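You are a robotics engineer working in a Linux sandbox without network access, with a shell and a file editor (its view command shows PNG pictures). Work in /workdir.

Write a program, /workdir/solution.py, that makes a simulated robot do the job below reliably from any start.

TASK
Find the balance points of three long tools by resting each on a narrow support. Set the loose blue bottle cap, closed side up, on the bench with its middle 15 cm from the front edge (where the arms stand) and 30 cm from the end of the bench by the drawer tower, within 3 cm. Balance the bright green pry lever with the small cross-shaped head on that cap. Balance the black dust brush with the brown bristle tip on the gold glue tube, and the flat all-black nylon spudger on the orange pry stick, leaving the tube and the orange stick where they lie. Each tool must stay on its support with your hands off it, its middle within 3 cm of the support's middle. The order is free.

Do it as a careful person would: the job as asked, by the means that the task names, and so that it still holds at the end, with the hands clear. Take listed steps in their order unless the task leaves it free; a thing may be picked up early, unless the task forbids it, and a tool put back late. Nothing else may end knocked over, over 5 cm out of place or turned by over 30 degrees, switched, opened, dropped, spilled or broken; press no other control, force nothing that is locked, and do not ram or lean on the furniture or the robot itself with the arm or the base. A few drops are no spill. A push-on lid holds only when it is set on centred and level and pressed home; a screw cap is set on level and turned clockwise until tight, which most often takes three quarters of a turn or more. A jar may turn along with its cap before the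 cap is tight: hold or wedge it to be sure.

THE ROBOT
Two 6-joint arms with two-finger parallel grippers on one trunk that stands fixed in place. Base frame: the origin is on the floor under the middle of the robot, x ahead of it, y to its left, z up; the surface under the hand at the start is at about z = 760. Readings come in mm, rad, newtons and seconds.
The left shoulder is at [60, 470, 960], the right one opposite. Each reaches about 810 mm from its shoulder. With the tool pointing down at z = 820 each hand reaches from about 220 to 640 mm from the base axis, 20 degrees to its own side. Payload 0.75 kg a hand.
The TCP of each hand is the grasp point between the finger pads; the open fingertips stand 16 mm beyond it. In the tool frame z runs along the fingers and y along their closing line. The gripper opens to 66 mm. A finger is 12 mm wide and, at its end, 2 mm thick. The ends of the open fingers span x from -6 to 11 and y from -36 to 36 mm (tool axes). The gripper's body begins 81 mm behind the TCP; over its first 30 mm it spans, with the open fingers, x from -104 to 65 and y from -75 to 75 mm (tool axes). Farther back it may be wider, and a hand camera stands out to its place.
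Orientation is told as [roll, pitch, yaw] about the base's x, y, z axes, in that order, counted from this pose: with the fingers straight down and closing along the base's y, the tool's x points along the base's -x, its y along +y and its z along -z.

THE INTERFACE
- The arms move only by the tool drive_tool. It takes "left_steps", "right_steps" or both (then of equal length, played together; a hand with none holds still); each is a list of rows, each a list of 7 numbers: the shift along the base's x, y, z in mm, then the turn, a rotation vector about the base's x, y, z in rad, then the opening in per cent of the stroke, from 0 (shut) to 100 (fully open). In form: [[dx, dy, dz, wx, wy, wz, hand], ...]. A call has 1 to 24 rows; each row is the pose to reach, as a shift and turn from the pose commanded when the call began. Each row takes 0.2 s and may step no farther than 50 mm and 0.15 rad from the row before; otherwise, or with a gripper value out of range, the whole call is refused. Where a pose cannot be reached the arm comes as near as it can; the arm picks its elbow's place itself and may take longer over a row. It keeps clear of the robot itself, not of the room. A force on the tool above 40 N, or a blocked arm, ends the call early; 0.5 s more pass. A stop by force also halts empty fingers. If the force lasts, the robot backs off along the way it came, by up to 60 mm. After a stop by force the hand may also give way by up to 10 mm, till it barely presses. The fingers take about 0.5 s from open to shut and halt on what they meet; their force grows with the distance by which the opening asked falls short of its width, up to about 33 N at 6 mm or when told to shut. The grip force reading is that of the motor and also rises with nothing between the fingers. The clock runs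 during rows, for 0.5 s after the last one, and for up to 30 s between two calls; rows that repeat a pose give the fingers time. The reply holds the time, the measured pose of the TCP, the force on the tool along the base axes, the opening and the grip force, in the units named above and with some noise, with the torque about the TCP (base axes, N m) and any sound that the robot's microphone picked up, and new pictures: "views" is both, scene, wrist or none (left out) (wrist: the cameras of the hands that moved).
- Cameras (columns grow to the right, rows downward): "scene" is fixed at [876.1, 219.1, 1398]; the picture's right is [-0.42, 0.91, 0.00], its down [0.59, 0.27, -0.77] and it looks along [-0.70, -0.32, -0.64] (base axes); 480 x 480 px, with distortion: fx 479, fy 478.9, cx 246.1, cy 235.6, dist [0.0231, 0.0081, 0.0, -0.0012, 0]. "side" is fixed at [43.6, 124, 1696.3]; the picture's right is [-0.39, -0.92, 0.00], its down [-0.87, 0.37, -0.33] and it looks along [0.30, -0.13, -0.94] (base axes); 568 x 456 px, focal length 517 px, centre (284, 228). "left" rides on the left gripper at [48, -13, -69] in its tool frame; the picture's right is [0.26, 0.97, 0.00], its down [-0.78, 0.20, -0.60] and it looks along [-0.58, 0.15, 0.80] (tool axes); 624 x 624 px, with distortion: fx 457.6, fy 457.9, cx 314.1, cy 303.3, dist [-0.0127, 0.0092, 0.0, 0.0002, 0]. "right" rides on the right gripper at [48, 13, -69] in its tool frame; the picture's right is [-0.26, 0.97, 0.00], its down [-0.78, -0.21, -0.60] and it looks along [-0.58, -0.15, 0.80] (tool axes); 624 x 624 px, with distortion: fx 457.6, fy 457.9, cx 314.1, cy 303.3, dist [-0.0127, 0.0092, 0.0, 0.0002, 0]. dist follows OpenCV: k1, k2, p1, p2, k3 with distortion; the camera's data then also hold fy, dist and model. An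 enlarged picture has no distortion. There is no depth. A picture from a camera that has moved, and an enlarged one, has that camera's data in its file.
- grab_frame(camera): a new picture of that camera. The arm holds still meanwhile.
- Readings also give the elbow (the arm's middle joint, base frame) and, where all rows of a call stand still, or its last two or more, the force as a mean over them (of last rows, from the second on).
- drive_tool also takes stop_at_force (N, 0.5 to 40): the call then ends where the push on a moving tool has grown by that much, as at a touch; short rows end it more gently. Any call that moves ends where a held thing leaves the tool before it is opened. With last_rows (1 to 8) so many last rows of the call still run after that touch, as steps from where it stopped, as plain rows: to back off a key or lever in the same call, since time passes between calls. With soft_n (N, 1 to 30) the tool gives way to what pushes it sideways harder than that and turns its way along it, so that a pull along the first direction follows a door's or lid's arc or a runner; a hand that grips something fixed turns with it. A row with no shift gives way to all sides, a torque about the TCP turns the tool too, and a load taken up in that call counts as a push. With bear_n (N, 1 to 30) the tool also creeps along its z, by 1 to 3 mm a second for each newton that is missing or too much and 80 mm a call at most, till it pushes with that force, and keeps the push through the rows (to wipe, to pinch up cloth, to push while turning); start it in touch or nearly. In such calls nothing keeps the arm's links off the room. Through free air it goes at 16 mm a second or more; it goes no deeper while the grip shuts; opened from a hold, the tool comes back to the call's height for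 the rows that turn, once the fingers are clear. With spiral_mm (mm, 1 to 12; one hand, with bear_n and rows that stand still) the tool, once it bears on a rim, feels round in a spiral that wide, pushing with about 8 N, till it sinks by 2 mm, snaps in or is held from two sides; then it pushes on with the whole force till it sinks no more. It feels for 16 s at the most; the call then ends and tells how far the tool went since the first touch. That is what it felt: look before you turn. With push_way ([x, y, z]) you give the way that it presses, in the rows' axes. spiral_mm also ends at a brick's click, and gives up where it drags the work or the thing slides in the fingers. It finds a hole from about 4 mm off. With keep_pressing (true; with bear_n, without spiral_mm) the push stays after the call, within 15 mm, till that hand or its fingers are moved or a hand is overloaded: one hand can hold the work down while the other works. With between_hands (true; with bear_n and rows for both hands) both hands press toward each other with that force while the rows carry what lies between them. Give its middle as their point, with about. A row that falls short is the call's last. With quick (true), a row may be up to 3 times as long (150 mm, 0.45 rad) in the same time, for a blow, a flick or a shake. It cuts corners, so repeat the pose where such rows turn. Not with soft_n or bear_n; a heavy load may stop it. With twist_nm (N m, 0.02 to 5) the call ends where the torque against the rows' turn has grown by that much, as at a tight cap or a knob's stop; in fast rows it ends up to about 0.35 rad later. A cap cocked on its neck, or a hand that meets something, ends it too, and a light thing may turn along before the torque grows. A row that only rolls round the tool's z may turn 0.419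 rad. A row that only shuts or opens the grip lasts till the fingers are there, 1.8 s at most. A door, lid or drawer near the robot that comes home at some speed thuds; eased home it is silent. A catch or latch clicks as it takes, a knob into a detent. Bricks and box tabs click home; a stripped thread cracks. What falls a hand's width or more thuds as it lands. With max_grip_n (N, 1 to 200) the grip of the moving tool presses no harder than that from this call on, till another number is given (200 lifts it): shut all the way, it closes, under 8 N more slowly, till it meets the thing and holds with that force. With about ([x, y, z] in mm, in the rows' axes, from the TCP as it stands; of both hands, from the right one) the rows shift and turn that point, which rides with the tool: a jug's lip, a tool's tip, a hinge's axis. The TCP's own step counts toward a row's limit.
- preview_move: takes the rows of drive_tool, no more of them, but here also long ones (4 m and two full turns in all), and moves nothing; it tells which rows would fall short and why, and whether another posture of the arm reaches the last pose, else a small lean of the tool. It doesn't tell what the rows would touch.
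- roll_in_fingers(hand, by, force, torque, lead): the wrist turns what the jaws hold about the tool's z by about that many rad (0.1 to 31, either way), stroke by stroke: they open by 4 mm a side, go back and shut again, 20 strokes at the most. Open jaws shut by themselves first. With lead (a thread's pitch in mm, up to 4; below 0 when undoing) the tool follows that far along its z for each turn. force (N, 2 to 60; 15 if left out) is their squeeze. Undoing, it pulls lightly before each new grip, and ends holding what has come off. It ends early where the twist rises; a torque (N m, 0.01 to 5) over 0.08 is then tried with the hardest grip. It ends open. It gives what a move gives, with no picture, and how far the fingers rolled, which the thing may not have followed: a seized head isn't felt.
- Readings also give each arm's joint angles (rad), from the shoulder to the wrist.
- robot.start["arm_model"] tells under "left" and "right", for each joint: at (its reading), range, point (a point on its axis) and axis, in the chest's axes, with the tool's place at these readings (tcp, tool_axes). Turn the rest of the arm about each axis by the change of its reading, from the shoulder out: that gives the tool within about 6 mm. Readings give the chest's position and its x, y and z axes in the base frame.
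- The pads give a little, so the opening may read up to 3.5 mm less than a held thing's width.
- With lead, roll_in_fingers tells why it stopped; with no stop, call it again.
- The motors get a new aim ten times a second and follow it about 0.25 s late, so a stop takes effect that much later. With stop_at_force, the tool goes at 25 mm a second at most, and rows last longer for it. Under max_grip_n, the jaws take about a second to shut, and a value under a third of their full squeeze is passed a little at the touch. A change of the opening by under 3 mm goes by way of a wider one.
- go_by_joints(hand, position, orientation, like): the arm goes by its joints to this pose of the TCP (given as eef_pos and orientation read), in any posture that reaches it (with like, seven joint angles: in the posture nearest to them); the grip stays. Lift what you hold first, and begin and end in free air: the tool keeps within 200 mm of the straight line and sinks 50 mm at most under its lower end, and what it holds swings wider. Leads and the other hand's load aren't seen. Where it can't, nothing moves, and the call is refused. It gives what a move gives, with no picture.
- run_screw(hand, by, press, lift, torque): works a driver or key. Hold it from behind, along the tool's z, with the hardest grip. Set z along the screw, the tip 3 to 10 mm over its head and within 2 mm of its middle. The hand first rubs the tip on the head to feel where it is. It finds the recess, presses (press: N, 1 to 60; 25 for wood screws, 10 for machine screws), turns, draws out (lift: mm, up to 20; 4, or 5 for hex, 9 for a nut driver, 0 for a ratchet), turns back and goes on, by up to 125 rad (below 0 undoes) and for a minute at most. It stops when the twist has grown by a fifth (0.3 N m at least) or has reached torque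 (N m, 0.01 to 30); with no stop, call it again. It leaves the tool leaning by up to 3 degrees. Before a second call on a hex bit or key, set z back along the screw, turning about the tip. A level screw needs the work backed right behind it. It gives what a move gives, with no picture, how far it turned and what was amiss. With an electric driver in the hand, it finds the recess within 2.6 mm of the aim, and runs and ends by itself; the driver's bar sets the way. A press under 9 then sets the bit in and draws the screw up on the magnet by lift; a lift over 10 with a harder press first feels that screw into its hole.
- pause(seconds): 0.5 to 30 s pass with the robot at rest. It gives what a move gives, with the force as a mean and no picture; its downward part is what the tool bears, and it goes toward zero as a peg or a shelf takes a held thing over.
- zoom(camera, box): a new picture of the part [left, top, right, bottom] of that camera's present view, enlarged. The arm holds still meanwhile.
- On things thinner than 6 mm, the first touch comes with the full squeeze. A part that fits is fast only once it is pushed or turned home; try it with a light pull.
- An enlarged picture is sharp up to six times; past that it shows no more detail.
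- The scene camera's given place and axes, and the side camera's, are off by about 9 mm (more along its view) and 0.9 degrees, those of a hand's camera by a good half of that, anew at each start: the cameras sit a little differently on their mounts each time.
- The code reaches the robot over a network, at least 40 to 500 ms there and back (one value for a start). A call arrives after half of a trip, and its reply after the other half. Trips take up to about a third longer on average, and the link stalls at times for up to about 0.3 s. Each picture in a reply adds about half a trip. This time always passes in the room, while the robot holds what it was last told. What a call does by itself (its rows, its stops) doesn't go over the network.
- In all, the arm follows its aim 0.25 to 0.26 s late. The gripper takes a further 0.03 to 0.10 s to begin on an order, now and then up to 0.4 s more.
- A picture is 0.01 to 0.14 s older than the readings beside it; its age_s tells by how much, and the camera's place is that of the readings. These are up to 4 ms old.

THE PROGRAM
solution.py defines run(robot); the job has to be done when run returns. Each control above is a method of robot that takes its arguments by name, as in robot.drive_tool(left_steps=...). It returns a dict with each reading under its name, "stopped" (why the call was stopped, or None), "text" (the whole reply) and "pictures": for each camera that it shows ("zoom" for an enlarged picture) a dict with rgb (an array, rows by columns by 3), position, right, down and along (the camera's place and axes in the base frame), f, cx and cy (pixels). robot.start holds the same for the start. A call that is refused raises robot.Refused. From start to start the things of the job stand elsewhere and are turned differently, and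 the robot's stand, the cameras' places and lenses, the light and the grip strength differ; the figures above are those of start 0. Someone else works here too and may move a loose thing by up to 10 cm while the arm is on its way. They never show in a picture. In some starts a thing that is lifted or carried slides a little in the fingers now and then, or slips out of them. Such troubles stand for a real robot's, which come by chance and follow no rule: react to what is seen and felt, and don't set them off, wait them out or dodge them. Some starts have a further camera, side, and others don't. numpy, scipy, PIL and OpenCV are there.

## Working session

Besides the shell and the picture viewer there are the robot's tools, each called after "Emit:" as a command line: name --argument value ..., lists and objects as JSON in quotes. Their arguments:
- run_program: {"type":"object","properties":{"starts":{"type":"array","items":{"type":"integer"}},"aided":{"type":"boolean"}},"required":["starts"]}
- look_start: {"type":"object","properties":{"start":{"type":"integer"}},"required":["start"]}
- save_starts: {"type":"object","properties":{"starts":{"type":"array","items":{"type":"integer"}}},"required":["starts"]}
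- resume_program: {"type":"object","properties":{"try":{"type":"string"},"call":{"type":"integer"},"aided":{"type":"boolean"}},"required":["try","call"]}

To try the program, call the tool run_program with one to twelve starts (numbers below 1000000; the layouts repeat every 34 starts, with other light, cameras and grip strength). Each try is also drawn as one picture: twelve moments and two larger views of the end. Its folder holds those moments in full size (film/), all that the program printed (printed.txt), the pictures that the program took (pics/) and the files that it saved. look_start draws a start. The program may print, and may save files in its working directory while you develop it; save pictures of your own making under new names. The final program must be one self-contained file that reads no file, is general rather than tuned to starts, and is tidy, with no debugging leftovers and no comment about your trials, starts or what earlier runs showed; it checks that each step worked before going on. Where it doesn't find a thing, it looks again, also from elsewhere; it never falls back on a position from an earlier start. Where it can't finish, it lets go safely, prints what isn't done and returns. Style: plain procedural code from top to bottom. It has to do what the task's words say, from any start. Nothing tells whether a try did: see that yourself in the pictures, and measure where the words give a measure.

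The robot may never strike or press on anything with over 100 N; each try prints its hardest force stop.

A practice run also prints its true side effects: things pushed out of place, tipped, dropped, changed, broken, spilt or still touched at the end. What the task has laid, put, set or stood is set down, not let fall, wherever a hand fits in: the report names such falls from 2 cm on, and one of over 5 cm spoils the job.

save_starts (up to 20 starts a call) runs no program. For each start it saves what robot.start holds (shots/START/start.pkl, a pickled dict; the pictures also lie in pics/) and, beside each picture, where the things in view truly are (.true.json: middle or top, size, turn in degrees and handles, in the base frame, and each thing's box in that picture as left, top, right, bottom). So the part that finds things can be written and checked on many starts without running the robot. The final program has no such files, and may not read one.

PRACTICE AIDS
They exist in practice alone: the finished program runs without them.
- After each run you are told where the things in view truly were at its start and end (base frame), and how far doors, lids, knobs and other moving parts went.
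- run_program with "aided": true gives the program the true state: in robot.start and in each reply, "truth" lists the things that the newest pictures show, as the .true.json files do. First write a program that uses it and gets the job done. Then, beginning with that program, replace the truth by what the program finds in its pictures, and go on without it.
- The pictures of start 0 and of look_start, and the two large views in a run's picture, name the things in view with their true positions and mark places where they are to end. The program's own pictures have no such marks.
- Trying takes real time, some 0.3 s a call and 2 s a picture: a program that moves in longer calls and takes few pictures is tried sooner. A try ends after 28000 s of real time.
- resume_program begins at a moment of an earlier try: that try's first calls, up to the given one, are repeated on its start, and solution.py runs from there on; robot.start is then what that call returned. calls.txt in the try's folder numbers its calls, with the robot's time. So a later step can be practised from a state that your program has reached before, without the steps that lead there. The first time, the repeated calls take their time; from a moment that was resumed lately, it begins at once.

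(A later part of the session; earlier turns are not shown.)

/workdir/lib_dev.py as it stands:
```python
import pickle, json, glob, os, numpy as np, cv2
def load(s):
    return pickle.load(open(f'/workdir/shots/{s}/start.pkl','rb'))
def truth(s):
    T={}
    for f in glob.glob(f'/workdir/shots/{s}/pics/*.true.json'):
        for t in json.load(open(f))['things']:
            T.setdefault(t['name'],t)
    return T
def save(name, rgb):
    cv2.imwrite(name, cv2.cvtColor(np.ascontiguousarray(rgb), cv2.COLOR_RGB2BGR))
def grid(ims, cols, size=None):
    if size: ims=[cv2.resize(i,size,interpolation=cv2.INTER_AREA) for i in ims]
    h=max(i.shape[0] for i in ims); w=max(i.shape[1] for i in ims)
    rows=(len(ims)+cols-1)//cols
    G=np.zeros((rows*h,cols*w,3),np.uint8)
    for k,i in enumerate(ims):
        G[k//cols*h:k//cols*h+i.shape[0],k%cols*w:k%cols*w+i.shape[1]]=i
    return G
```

View /workdir/v/scene0.png

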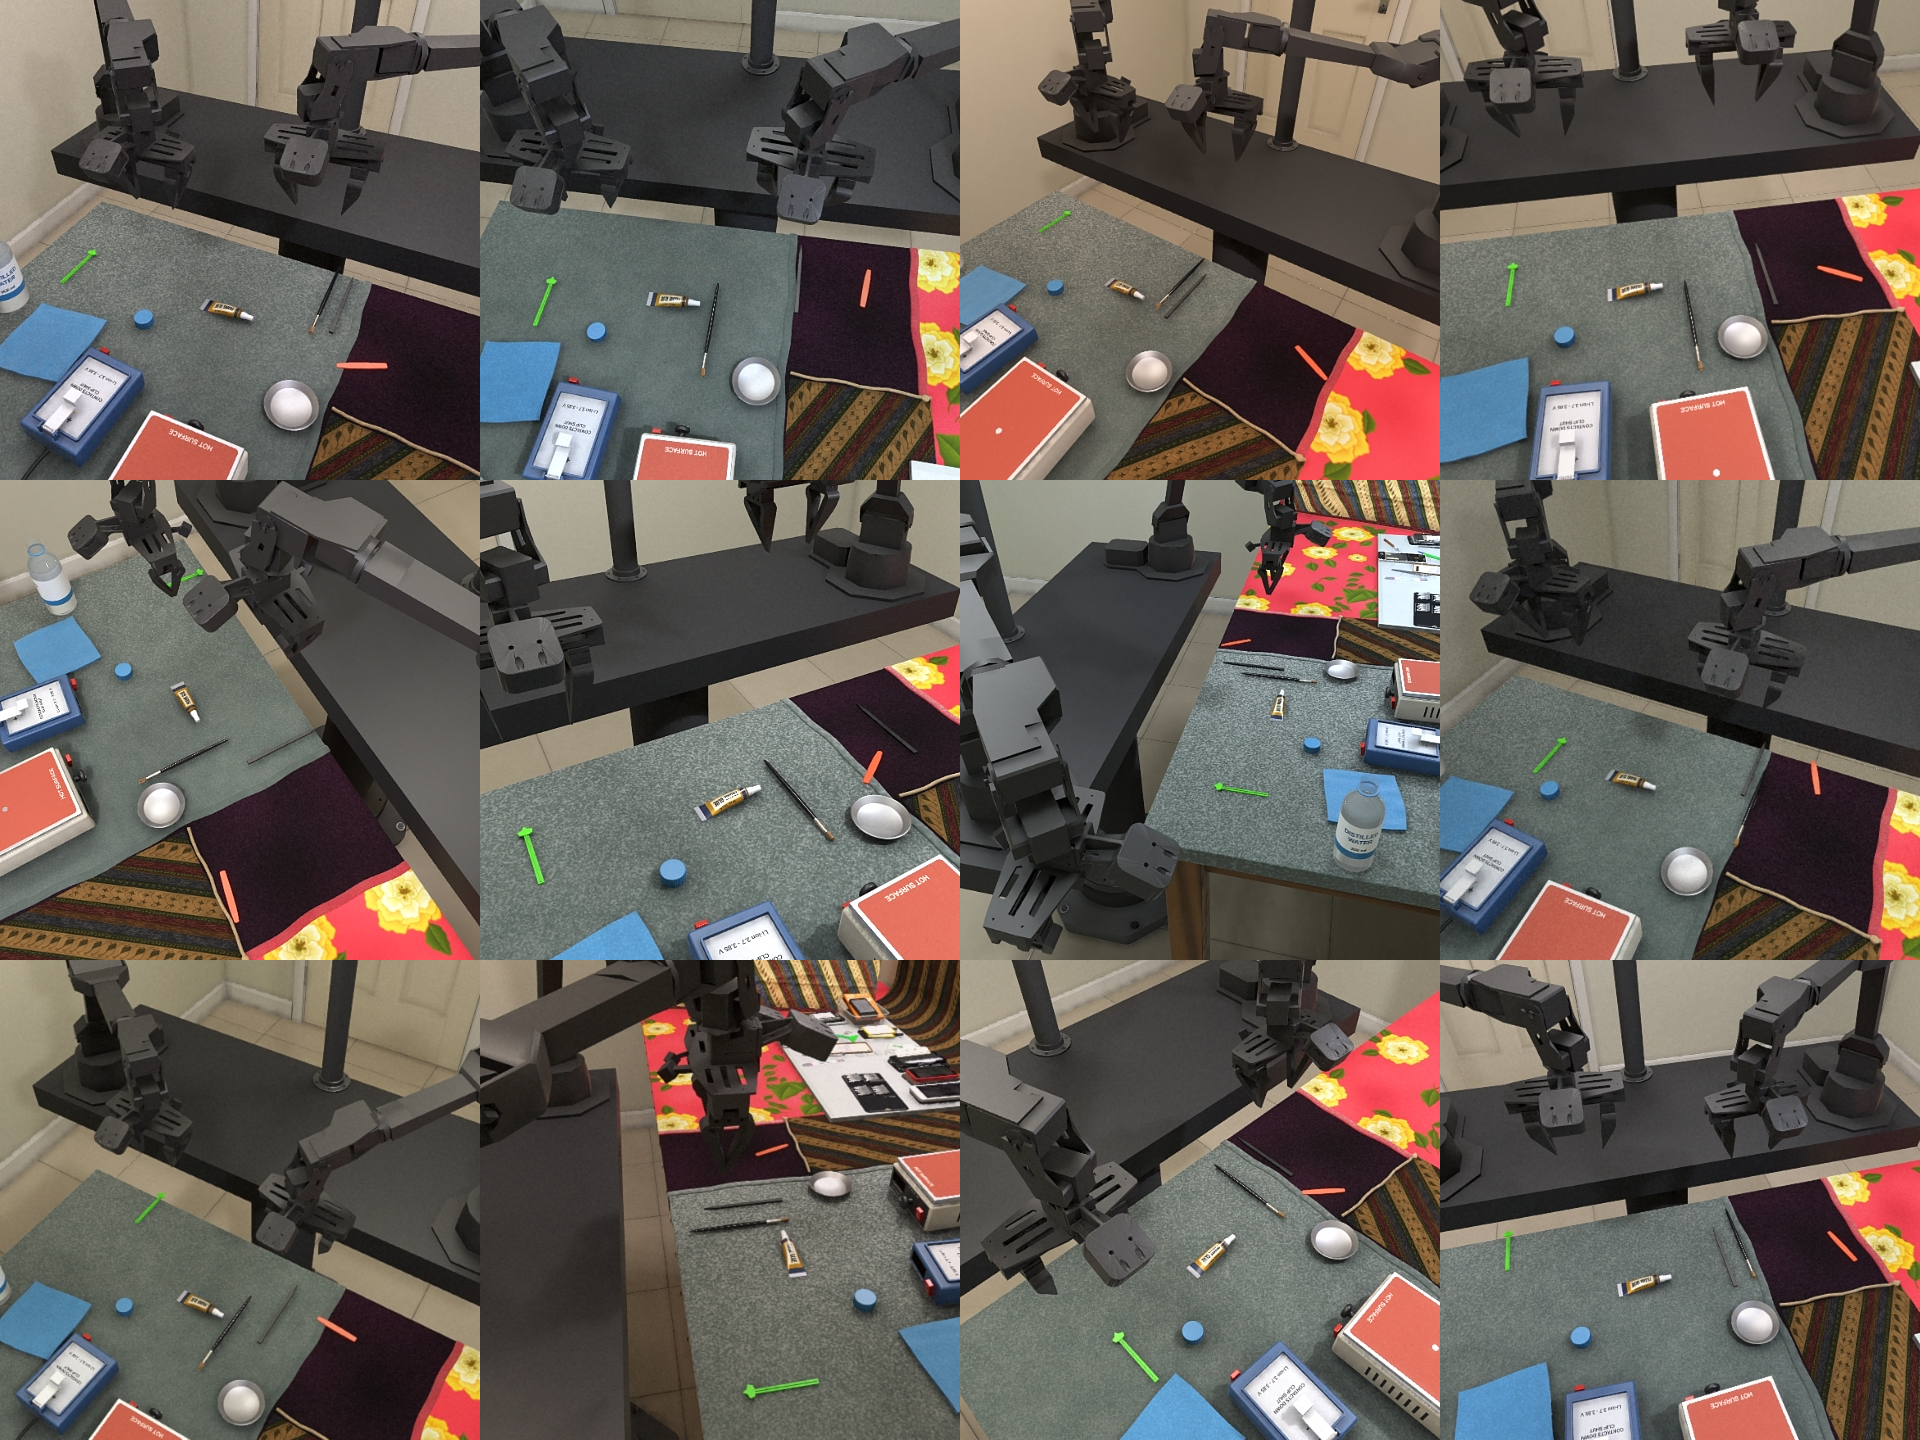

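View /workdir/v/wr0.png

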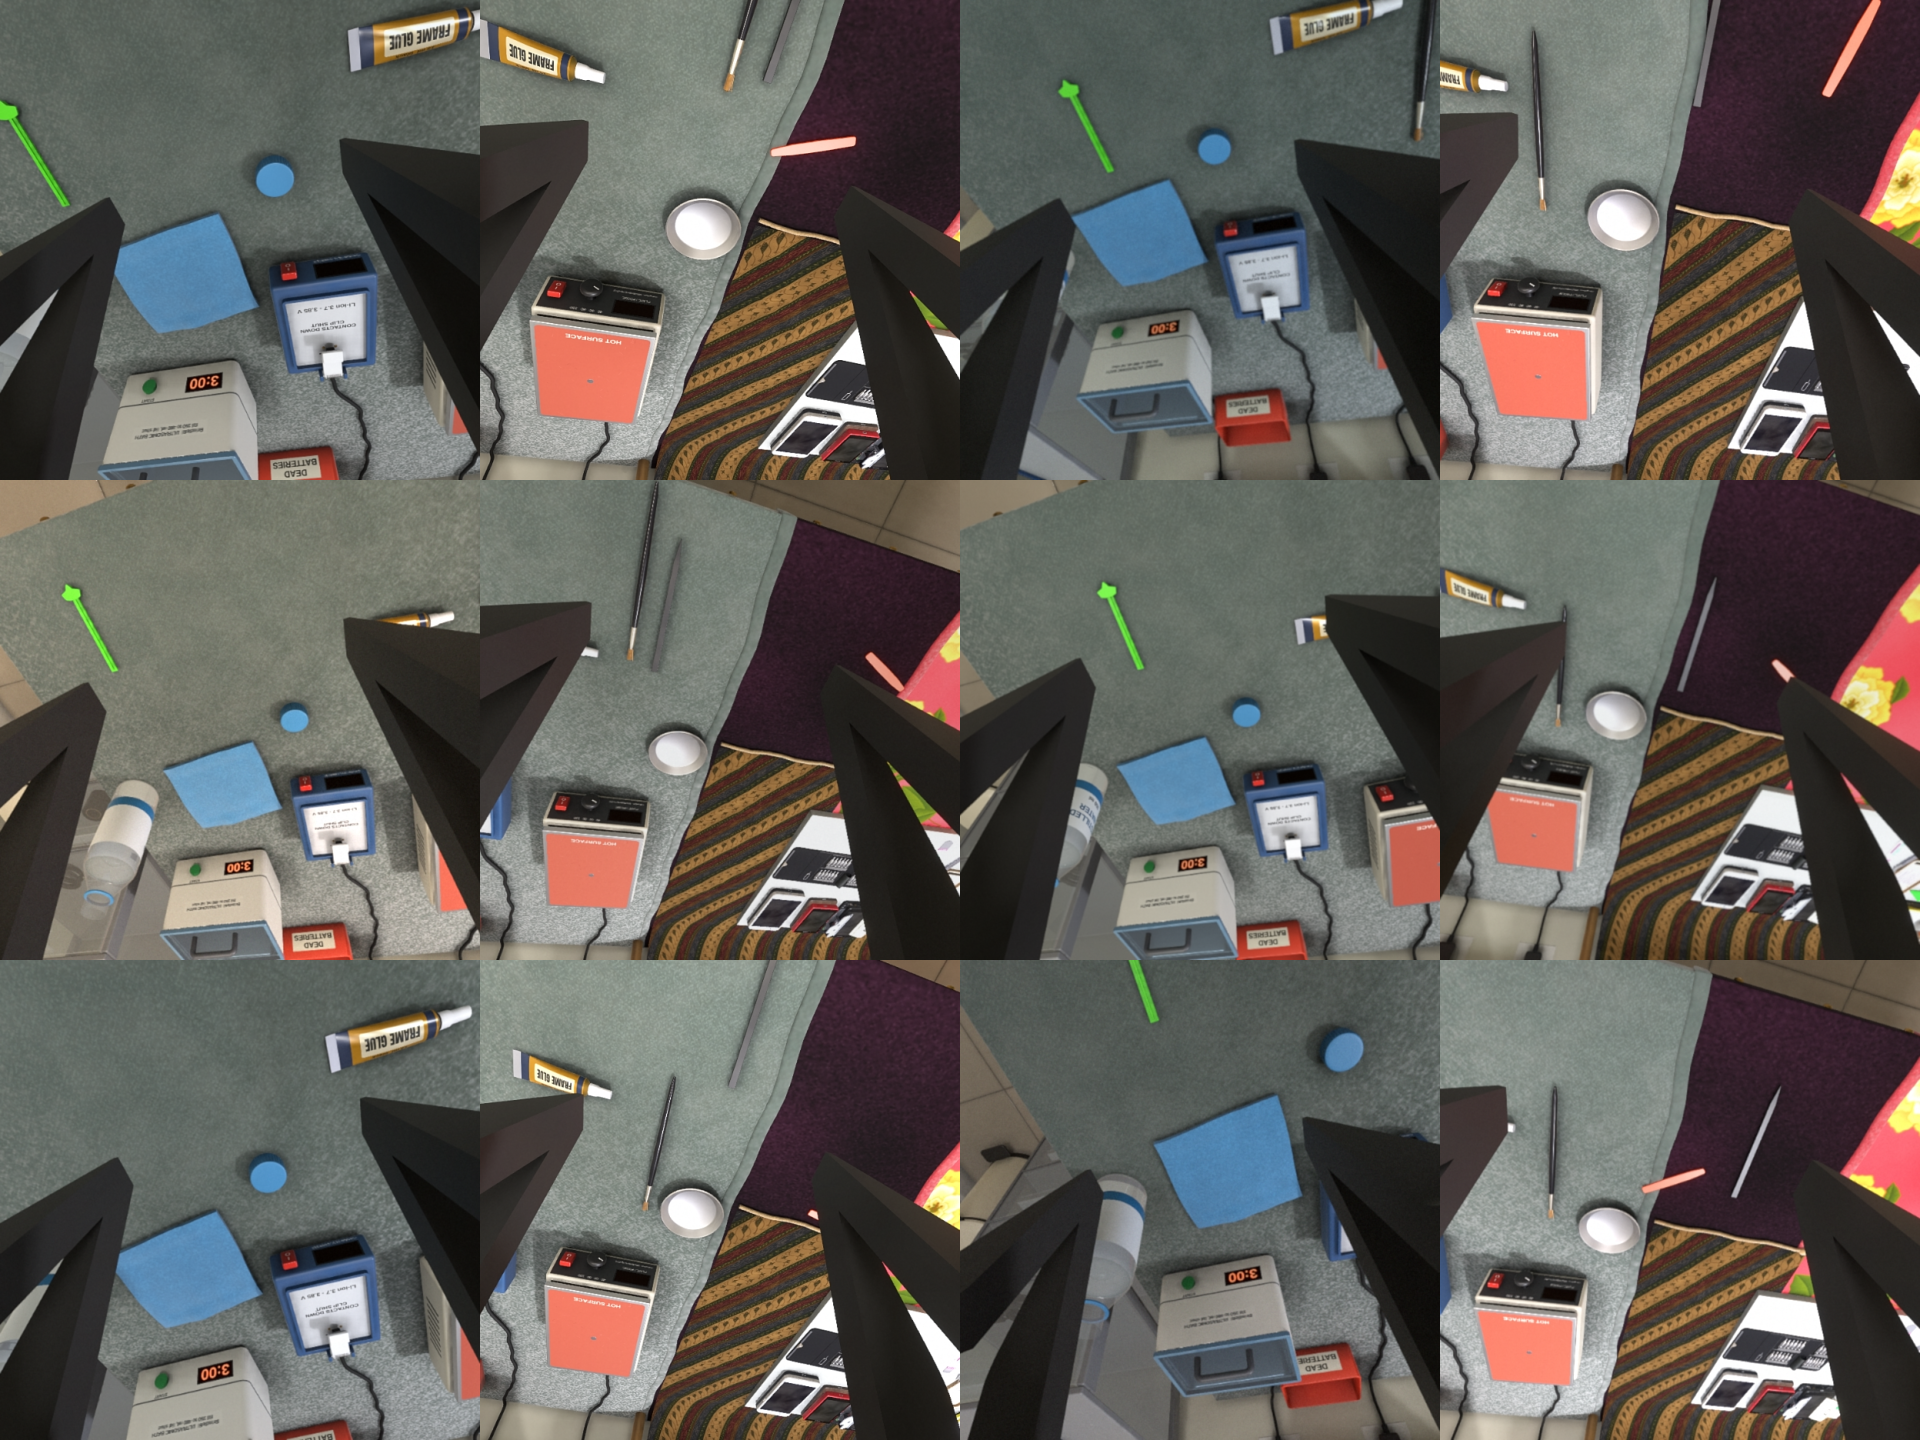

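```bash
cd /workdir; cat > solution.py <<'E'
import numpy as np, pickle, os, sys
from scipy.spatial.transform import Rotation as Rot
R0=np.diag([-1.,1,-1])
LOG=[]
S={}
def note(r,tag):
    S['r']=r
    LOG.append((tag,{k:v for k,v in r.items() if k!='text'}))
def pose(h):
    r=S['r']; return np.array(r[h+'_eef_pos']), Rot.from_euler('xyz',r[h+'_orientation'])
def move(robot,h,p,rpy,g=100,views=None,step=40,**k):
    p0,r0=pose(h); d=np.array(p,float)-p0; w=(Rot.from_euler('xyz',rpy)*r0.inv()).as_rotvec()
    n=int(max(1,np.ceil(np.linalg.norm(d)/step),np.ceil(np.linalg.norm(w)/0.12)))
    rows=[list(d*(i+1)/n)+list(w*(i+1)/n)+[g] for i in range(n)]
    rows+= [rows[-1]]
    a={h+'_steps':rows}; a.update(k)
    if views: a['views']=views
    r=robot.drive_tool(**a); note(r,h)
    print(h,p,rpy,'->',r[h+'_eef_pos'],r[h+'_orientation'],r[h+'_wrist_force'],r[h+'_grip_width'],r['stopped'],r['time_s'])
    return r
def run(robot):
    print(os.getcwd(),sys.version,os.cpu_count(),[a for a in dir(robot) if not a.startswith('_')])
    note(robot.start,'start')
    for h,pts in (('right',[(360,-300,1000,.5,0),(360,-150,1000,.5,0),(430,-150,980,.5,0),(430,-200,980,0,0),(380,-250,900,0,0),(380,-250,900,0,.8),(380,-250,900,0,-.8),(390,-350,850,0,0),(400,-350,810,0,0),(400,-300,1000,0,0)]),
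                  ('left',[(360,250,1000,.5,0),(360,100,1000,.5,0),(430,100,980,.5,0),(400,150,980,0,0),(380,150,900,0,0),(380,150,900,0,.8),(380,150,900,0,-.8),(300,130,850,0,0),(300,130,810,0,0)])):
        for x,y,z,pi,ya in pts:
            r=move(robot,h,(x,y,z),(0,pi,ya),views='wrist')
    print(r['text'])
    for g in (50,20,0):
        r=move(robot,'left',(300,130,850),(0,0,0),g=g,views='wrist')
    r=robot.zoom(camera='left',box=[200,100,420,320]); print(r.keys(), r['text']); LOG.append(('zoom',r))
    r=robot.grab_frame(camera='right'); print(r.keys(), r['text']); LOG.append(('grab',r))
    r=robot.preview_move(left_steps=[[-100,0,0,0,0,0,0],[-100,0,0,0,0,2,0],[300,-200,0,0,0,0,0]]); print(r)
    pickle.dump(LOG,open('log.pkl','wb'))
E
```

```text
(no output)
```

Emit:
run_program --starts '[0]' --aided true

```text
start 0: the program ran to its end; ended at 45 s after 25 calls; force stops 0; side effects: none; picture: runs/003_start0/film.png
truly, at the start (base frame, mm): bottle cap middle [470.0, -160.0, 768.0], turned -90.0 degrees; repair bench top [410.0, 360.0, 760.0], turned -90.0 degrees; pry lever middle [406.0, -352.0, 762.0], turned -90.0 degrees; dust brush middle [286.0, 107.0, 764.0], turned -90.0 degrees; glue tube middle [391.0, -43.0, 769.0], turned 0.0 degrees; nylon spudger middle [285.0, 138.0, 762.0], turned -90.0 degrees; pry stick middle [400.0, 201.0, 761.0], turned -155.0 degrees; charger switch middle [564.0, -166.0, 783.0], turned to -12.0 degrees (shut -12.0, open 12.0); glue cap middle [391.0, -2.0, 769.0], turned 0.0 degrees; screen cloth middle [569.0, -277.0, 763.0], its own corners [[496.0, -218.0, 763.0], [511.0, -345.0, 765.0], [639.0, -335.0, 763.0], [623.0, -208.0, 763.0]], 100% lying open; screw dish middle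 [515.0, 125.0, 767.0], turned -90.0 degrees; water bottle middle [527.0, -402.0, 844.0], turned 155.0 degrees; battery charger middle [640.0, -140.0, 787.0], turned -93.0 degrees; battery clip middle [672.0, -142.0, 813.0], turned to -0.0 degrees (shut 0.0, open 100.0); warming plate switch middle [622.0, -15.0, 791.0], turned to -12.0 degrees (shut -12.0, open 12.0); temperature dial middle [613.0, 22.0, 790.0], turned to 0.0 degrees (shut 0.0, open 120.0)
truly, at the end (base frame, mm): bottle cap middle [470.0, -160.0, 768.0], turned -90.0 degrees; repair bench top [410.0, 360.0, 760.0], turned -90.0 degrees; pry lever middle [406.0, -352.0, 762.0], turned -90.0 degrees; dust brush middle [286.0, 107.0, 764.0], turned -90.0 degrees; glue tube middle [391.0, -43.0, 769.0], turned 0.0 degrees; nylon spudger middle [285.0, 138.0, 762.0], turned -90.0 degrees; pry stick middle [400.0, 201.0, 761.0], turned -155.0 degrees; glue cap middle [391.0, -2.0, 769.0], turned 0.0 degrees; water bottle middle [527.0, -402.0, 844.0], turned 155.0 degrees; screw dish middle [515.0, 125.0, 767.0], turned -90.0 degrees; screen cloth middle [569.0, -277.0, 763.0], its own corners [[496.0, -218.0, 763.0], [511.0, -345.0, 765.0], [639.0, -335.0, 763.0], [623.0, -208.0, 763.0]], 100% lying open; charger switch middle [564.0, -166.0, 783.0], turned to -12.0 degrees (shut -12.0, open 12.0); temperature dial middle [613.0, 22.0, 790.0], turned to 0.0 degrees (shut 0.0, open 120.0); battery charger middle [640.0, -140.0, 787.0], turned -93.0 degrees; warming plate switch middle [622.0, -15.0, 791.0], turned to -12.0 degrees (shut -12.0, open 12.0); battery clip middle [672.0, -142.0, 813.0], turned to -0.0 degrees (shut 0.0, open 100.0)
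truly, parts that move: charger switch turns from -12 (shut) to 12 (open) degrees: -12 at the start, -12 to -12 on the way, -12 at the end; battery clip turns from 0 (shut) to 100 (open) degrees: -0 at the start, -0 to -0 on the way, -0 at the end; warming plate switch turns from -12 (shut) to 12 (open) degrees: -12 at the start, -12 to -12 on the way, -12 at the end; temperature dial turns from 0 (shut) to 120 (open) degrees: 0 at the start, 0 to 0 on the way, 0 at the end; start key slides from 0 (shut) to 2 (open) mm: -0 at the start, -0 to -0 on the way, -0 at the end; bath lid turns from 0 (shut) to 100 (open) degrees: -0 at the start, -0 to -0 on the way, -0 at the end
60.0, 776.0]}, {'name': 'repair bench', 'top': [410.0, 360.0, 760.0], 'size': [1580.0, 360.0], 'yaw': -90.0}, {'name': 'pry lever', 'centre': [406.0, -352.0, 762.0], 'size': [19.0, 98.0, 5.0], 'yaw': -90.0, 'tilt': 0, 'foot_top_z': [760.0, 765.0]}, {'name': 'dust brush', 'centre': [286.0, 107.0, 764.0], 'size': [7.0, 175.0, 8.0], 'yaw': -90.0, 'tilt': 0, 'foot_top_z': [760.0, 768.0]}, {'name': 'glue tube', 'centre': [391.0, -43.0, 769.0], 'size': [28.0, 18.0, 93.0], 'yaw': 0.0, 'tilt': 90, 'foot_top_z': [760.0, 778.0]}, {'name': 'nylon spudger', 'centre': [285.0, 138.0, 762.0], 'size': [7.0, 146.0, 4.0], 'yaw': -90.0, 'tilt': 0, 'foot_top_z': [760.0, 764.0]}, {'name': 'pry stick', 'centre': [400.0, 201.0, 761.0], 'size': [11.0, 80.0, 3.0], 'yaw': -155.0, 'tilt': 0, 'foot_top_z': [760.0, 763.0]}, {'name': 'glue cap', 'centre': [391.0, -2.0, 769.0], 'size': [12.0, 12.0, 21.0], 'yaw': 0.0, 'tilt': 90, 'foot_top_z': [763.0, 775.0]}, {'name': 'water bottle', 'centre': [527.0, -402.0, 844.0], 'size': [62.0, 62.0, 168.0], 'yaw': 155.0, 'tilt': 0, 'foot_top_z': [760.0, 928.0]}, {'name': 'screw dish', 'centre':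 [515.0, 125.0, 767.0], 'size': [80.0, 78.0, 14.0], 'yaw': -90.0, 'tilt': 0, 'foot_top_z': [760.0, 774.0]}, {'name': 'screen cloth', 'centre': [569.0, -277.0, 763.0], 'corners': [[639.0, -335.0, 763.0], [623.0, -208.0, 763.0], [496.0, -218.0, 763.0], [511.0, -345.0, 765.0]], 'top_z': 765.0, 'own_corners': [[496.0, -218.0, 763.0], [511.0, -345.0, 765.0], [639.0, -335.0, 763.0], [623.0, -208.0, 763.0]], 'lies_open': 1.0}, {'name': 'charger switch', 'centre': [564.0, -166.0, 783.0], 'moves': 'turns', 'axis': [0.05, 1.0, 0.0], 'pivot': [566.0, -166.0, 783.0], 'now': -12.0, 'shut_open': [-12.0, 12.0]}, {'name': 'temperature dial', 'centre': [613.0, 22.0, 790.0], 'handles': [[610.0, 22.0, 790.0]], 'moves': 'turns', 'axis': [1.0, 0.03, 0.0], 'pivot': [625.0, 22.0, 790.0], 'now': 0.0, 'shut_open': [0.0, 120.0]}, {'name': 'battery charger', 'centre': [640.0, -140.0, 787.0], 'size': [100.0, 140.0, 54.0], 'yaw': -93.0, 'tilt': 0, 'foot_top_z': [760.0, 814.0]}, {'name': 'warming plate switch', 'centre': [622.0, -15.0, 791.0], 'moves': 'turns', 'axis': [-0.03, 1.0, 0.0], 'pivot': [624.0, -15.0, 791.0], 'now': -12.0, 'shut_open': [-12.0, 12.0]}, {'name': 'battery clip', 'centre': [672.0, -142.0, 813.0], 'handles': [[650.0, -141.0, 820.0]], 'moves': 'turns', 'axis': [0.05, 1.0, 0.0], 'pivot': [702.0, -143.0, 810.0], 'now': -0.0, 'shut_open': [0.0, 100.0]}], 'pictures': {}}
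```

```bash
cd /workdir; ls runs/003_start0 runs/003_start0/pics | head -40; cut -c1-330 runs/003_start0/printed.txt | head -75; head -c 600 runs/003_start0/calls.txt
```

```text
runs/003_start0:
calls.txt
film
film.png
log.pkl
pics
printed.txt
solution.py

runs/003_start0/pics:
000_left.json
000_left.png
000_right.json
000_right.png
000_scene.json
000_scene.png
000_side.json
000_side.png
001_right.json
001_right.png
002_right.json
002_right.png
003_right.json
003_right.png
005_right.json
005_right.png
006_right.json
006_right.png
007_right.json
007_right.png
009_right.json
009_right.png
010_right.json
010_right.png
012_right.json
012_right.png
013_right.json
013_right.png
014_left.json
014_left.png
/workdir/runs/003_start0 3.13.15 (main, Aug  5 2026, 12:25:43) [GCC 15.3.0] 2 ['Refused', 'start']
right (360, -300, 1000) (0, 0.5, 0) -> [364.1, -298.0, 996.5] [0.0, 0.504, -0.009] [14.0, 6.2, 0.5] 66.0 None 1.9
right (360, -150, 1000) (0, 0.5, 0) -> [358.5, -152.9, 1007.2] [0.0, 0.485, 0.0] [-18.1, -15.0, -7.2] 66.0 None 3.7
right (430, -150, 980) (0, 0.5, 0) -> [428.1, -147.1, 978.3] [0.002, 0.504, 0.007] [-26.1, -17.5, -6.4] 66.0 None 5.1
right (430, -200, 980) (0, 0, 0) -> [430.8, -201.3, 967.5] [-0.014, 0.026, 0.005] [18.7, 12.1, 3.9] 66.0 None 7.2
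right (380, -250, 900) (0, 0, 0) -> [376.6, -249.9, 905.1] [0.004, -0.002, -0.005] [13.2, 9.9, -1.0] 66.0 None 8.8
right (380, -250, 900) (0, 0, 0.8) -> [379.2, -251.1, 907.3] [0.025, -0.014, 0.8] [-11.4, -5.2, -3.8] 66.0 None 11.3
right (380, -250, 900) (0, 0, -0.8) -> [381.1, -251.3, 902.4] [-0.014, -0.019, -0.795] [-12.0, -10.0, -1.5] 66.0 None 15.2
right (390, -350, 850) (0, 0, 0) -> [390.2, -348.3, 848.2] [0.003, 0.016, -0.005] [8.3, 3.5, 1.8] 66.0 None 17.6
right (400, -350, 810) (0, 0, 0) -> [400.6, -348.2, 815.2] [0.007, -0.01, 0.002] [1.0, 1.8, 5.3] 66.0 None 18.9
right (400, -300, 1000) (0, 0, 0) -> [400.8, -303.6, 984.0] [-0.014, 0.035, 0.0] [0.4, -1.3, -9.3] 66.0 None 20.9
left (360, 250, 1000) (0, 0.5, 0) -> [362.0, 247.5, 998.2] [0.007, 0.511, 0.016] [13.8, -8.0, 1.4] 66.0 None 23.0
left (360, 100, 1000) (0, 0.5, 0) -> [359.1, 104.9, 1006.2] [-0.012, 0.487, -0.007] [-20.2, 18.8, -9.0] 66.0 None 24.9
left (430, 100, 980) (0, 0.5, 0) -> [397.5, 98.1, 989.1] [-0.014, 0.489, -0.005] [-22.0, 14.5, -8.8] 66.0 None 26.1
left (400, 150, 980) (0, 0, 0) -> [400.8, 152.0, 969.6] [0.026, 0.031, -0.005] [16.5, -14.6, 3.0] 66.0 None 28.2
left (380, 150, 900) (0, 0, 0) -> [378.4, 152.9, 900.1] [-0.002, -0.002, 0.003] [14.9, -12.7, -1.9] 66.0 None 29.6
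left (380, 150, 900) (0, 0, 0.8) -> [378.3, 150.7, 906.9] [-0.002, -0.035, 0.799] [-6.9, 6.7, -3.9] 66.0 None 32.0
left (380, 150, 900) (0, 0, -0.8) -> [379.5, 148.6, 906.1] [-0.022, 0.016, -0.798] [-12.9, 12.1, -2.5] 66.0 None 35.9
left (300, 130, 850) (0, 0, 0) -> [301.3, 132.3, 840.1] [0.026, 0.005, -0.003] [9.7, -13.5, -4.6] 66.0 None 38.3
left (300, 130, 810) (0, 0, 0) -> [302.2, 126.6, 825.7] [-0.026, -0.019, -0.002] [1.4, -3.3, 6.1] 66.0 None 39.6
time_s: 39.6
left_eef_pos: [302.2, 126.6, 825.7]
left_orientation: [-0.026, -0.019, -0.002]
left_wrist_force: [1.4, -3.3, 6.1]
left_ft_torque: [0.33, 0.14, -0.03]
left_grip_width: 66.0
left_grip_force: 0.0
left_joint angles: [0.956, 0.421, 0.0, 1.81, 0.0, 0.878, 0.955]
left_elbow: [162.0, 325.0, 1209.0]
right_eef_pos: [401.4, -302.4, 988.9]
right_orientation: [-0.009, 0.025, 0.003]
right_wrist_force: [4.6, 1.4, -2.4]
right_ft_torque: [0.07, -0.1, 0.05]
right_grip_width: 66.0
right_grip_force: 0.0
right_joint angles: [0.456, 0.112, 0.0, 1.672, 0.003, 1.386, 0.45]
right_elbow: [143.0, -429.1, 1252.0]
left joints allow a turn about the tool's z of: [4.014, -2.094]
chest position: [-0.1, 0.0, 960.1]
chest axes: [[1.0, 0.0, 0.0], [0.0, 1.0, 0.0], [0.0, 0.0, 1.0]]
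left (300, 130, 850) (0, 0, 0) -> [294.6, 136.5, 831.6] [0.037, 0.025, 0.0] [-0.8, 2.7, -8.7] 32.9 None 40.8
left (300, 130, 850) (0, 0, 0) -> [299.7, 129.2, 850.0] [0.0, 0.0, 0.0] [1.9, -3.6, -7.2] 13.0 None 42.1
left (300, 130, 850) (0, 0, 0) -> [300.4, 128.3, 850.9] [-0.005, -0.003, 0.0] [4.1, -7.4, -5.4] 0.0 None 43.5
dict_keys(['stopped', 'text', '2.83 times; it has an f, cx and cy of its own', 'truth', 'pictures']) 2.83 times; it has an f, cx and cy of its own
dict_keys(['stopped', 'text', 'taken', 'truth', 'pictures']) taken
{'stopped': None, 'text': 'left hand would fall short: row 2, 3 (row 2: joint 6 at its end (1 is at the shoulder); short by 2.0 mm and 0.157 rad; no clear posture reaches the last pose from here)', 'left hand would fall short': 'row 2, 3 (row 2: joint 6 at its end (1 is at the shoulder); short by 2.0 mm and 0.157 rad; no clear p
1 1.9 s drive_tool
2 3.7 s drive_tool
3 5.1 s drive_tool
4 7.2 s drive_tool
5 8.8 s drive_tool
6 11.3 s drive_tool
7 15.2 s drive_tool
8 17.6 s drive_tool
9 18.9 s drive_tool
10 20.9 s drive_tool
11 23.0 s drive_tool
12 24.9 s drive_tool
13 26.1 s drive_tool
14 28.2 s drive_tool
15 29.6 s drive_tool
16 32.0 s drive_tool
17 35.9 s drive_tool
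18 38.3 s drive_tool
19 39.6 s drive_tool
20 40.8 s drive_tool
21 42.1 s drive_tool
22 43.5 s drive_tool
23 43.8 s zoom
24 44.2 s grab_frame
25 44.5 s preview_move
```

```bash
cd /workdir; python3 -c "
from lib_dev import *
L=pickle.load(open('runs/003_start0/log.pkl','rb'))
ims=[]
for tag,r in L[1:]:
    for c,p in r['pictures'].items():
        ims.append(p['rgb'])
print(len(ims))
save('v/a.png',grid(ims[:12],4,(480,480)))
save('v/b.png',grid(ims[12:24],4,(480,480)))
print(L[-2][1]['pictures']['zoom'].keys(), L[-2][1]['pictures']['zoom']['rgb'].shape)
print(L[5][1].keys())
print(L[5][1]['truth'][:2])
"
```

```text
24
dict_keys(['position', 'right', 'down', 'along', 'f', 'cx', 'cy', 'age_s', 'rgb']) (624, 624, 3)
dict_keys(['stopped', 'time_s', 'left_eef_pos', 'left_orientation', 'left_wrist_force', 'left_ft_torque', 'left_grip_width', 'left_grip_force', 'left_joint angles', 'left_elbow', 'right_eef_pos', 'right_orientation', 'right_wrist_force', 'right_ft_torque', 'right_grip_width', 'right_grip_force', 'right_joint angles', 'right_elbow', "right joints allow a turn about the tool's z of", 'chest position', 'chest axes', 'truth', 'pictures'])
[{'name': 'bottle cap', 'centre': [470.0, -160.0, 768.0], 'size': [32.0, 32.0, 16.0], 'yaw': -90.0, 'tilt': 0, 'foot_top_z': [760.0, 776.0]}, {'name': 'repair bench', 'top': [410.0, 360.0, 760.0], 'size': [1580.0, 360.0], 'yaw': -90.0}]
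```

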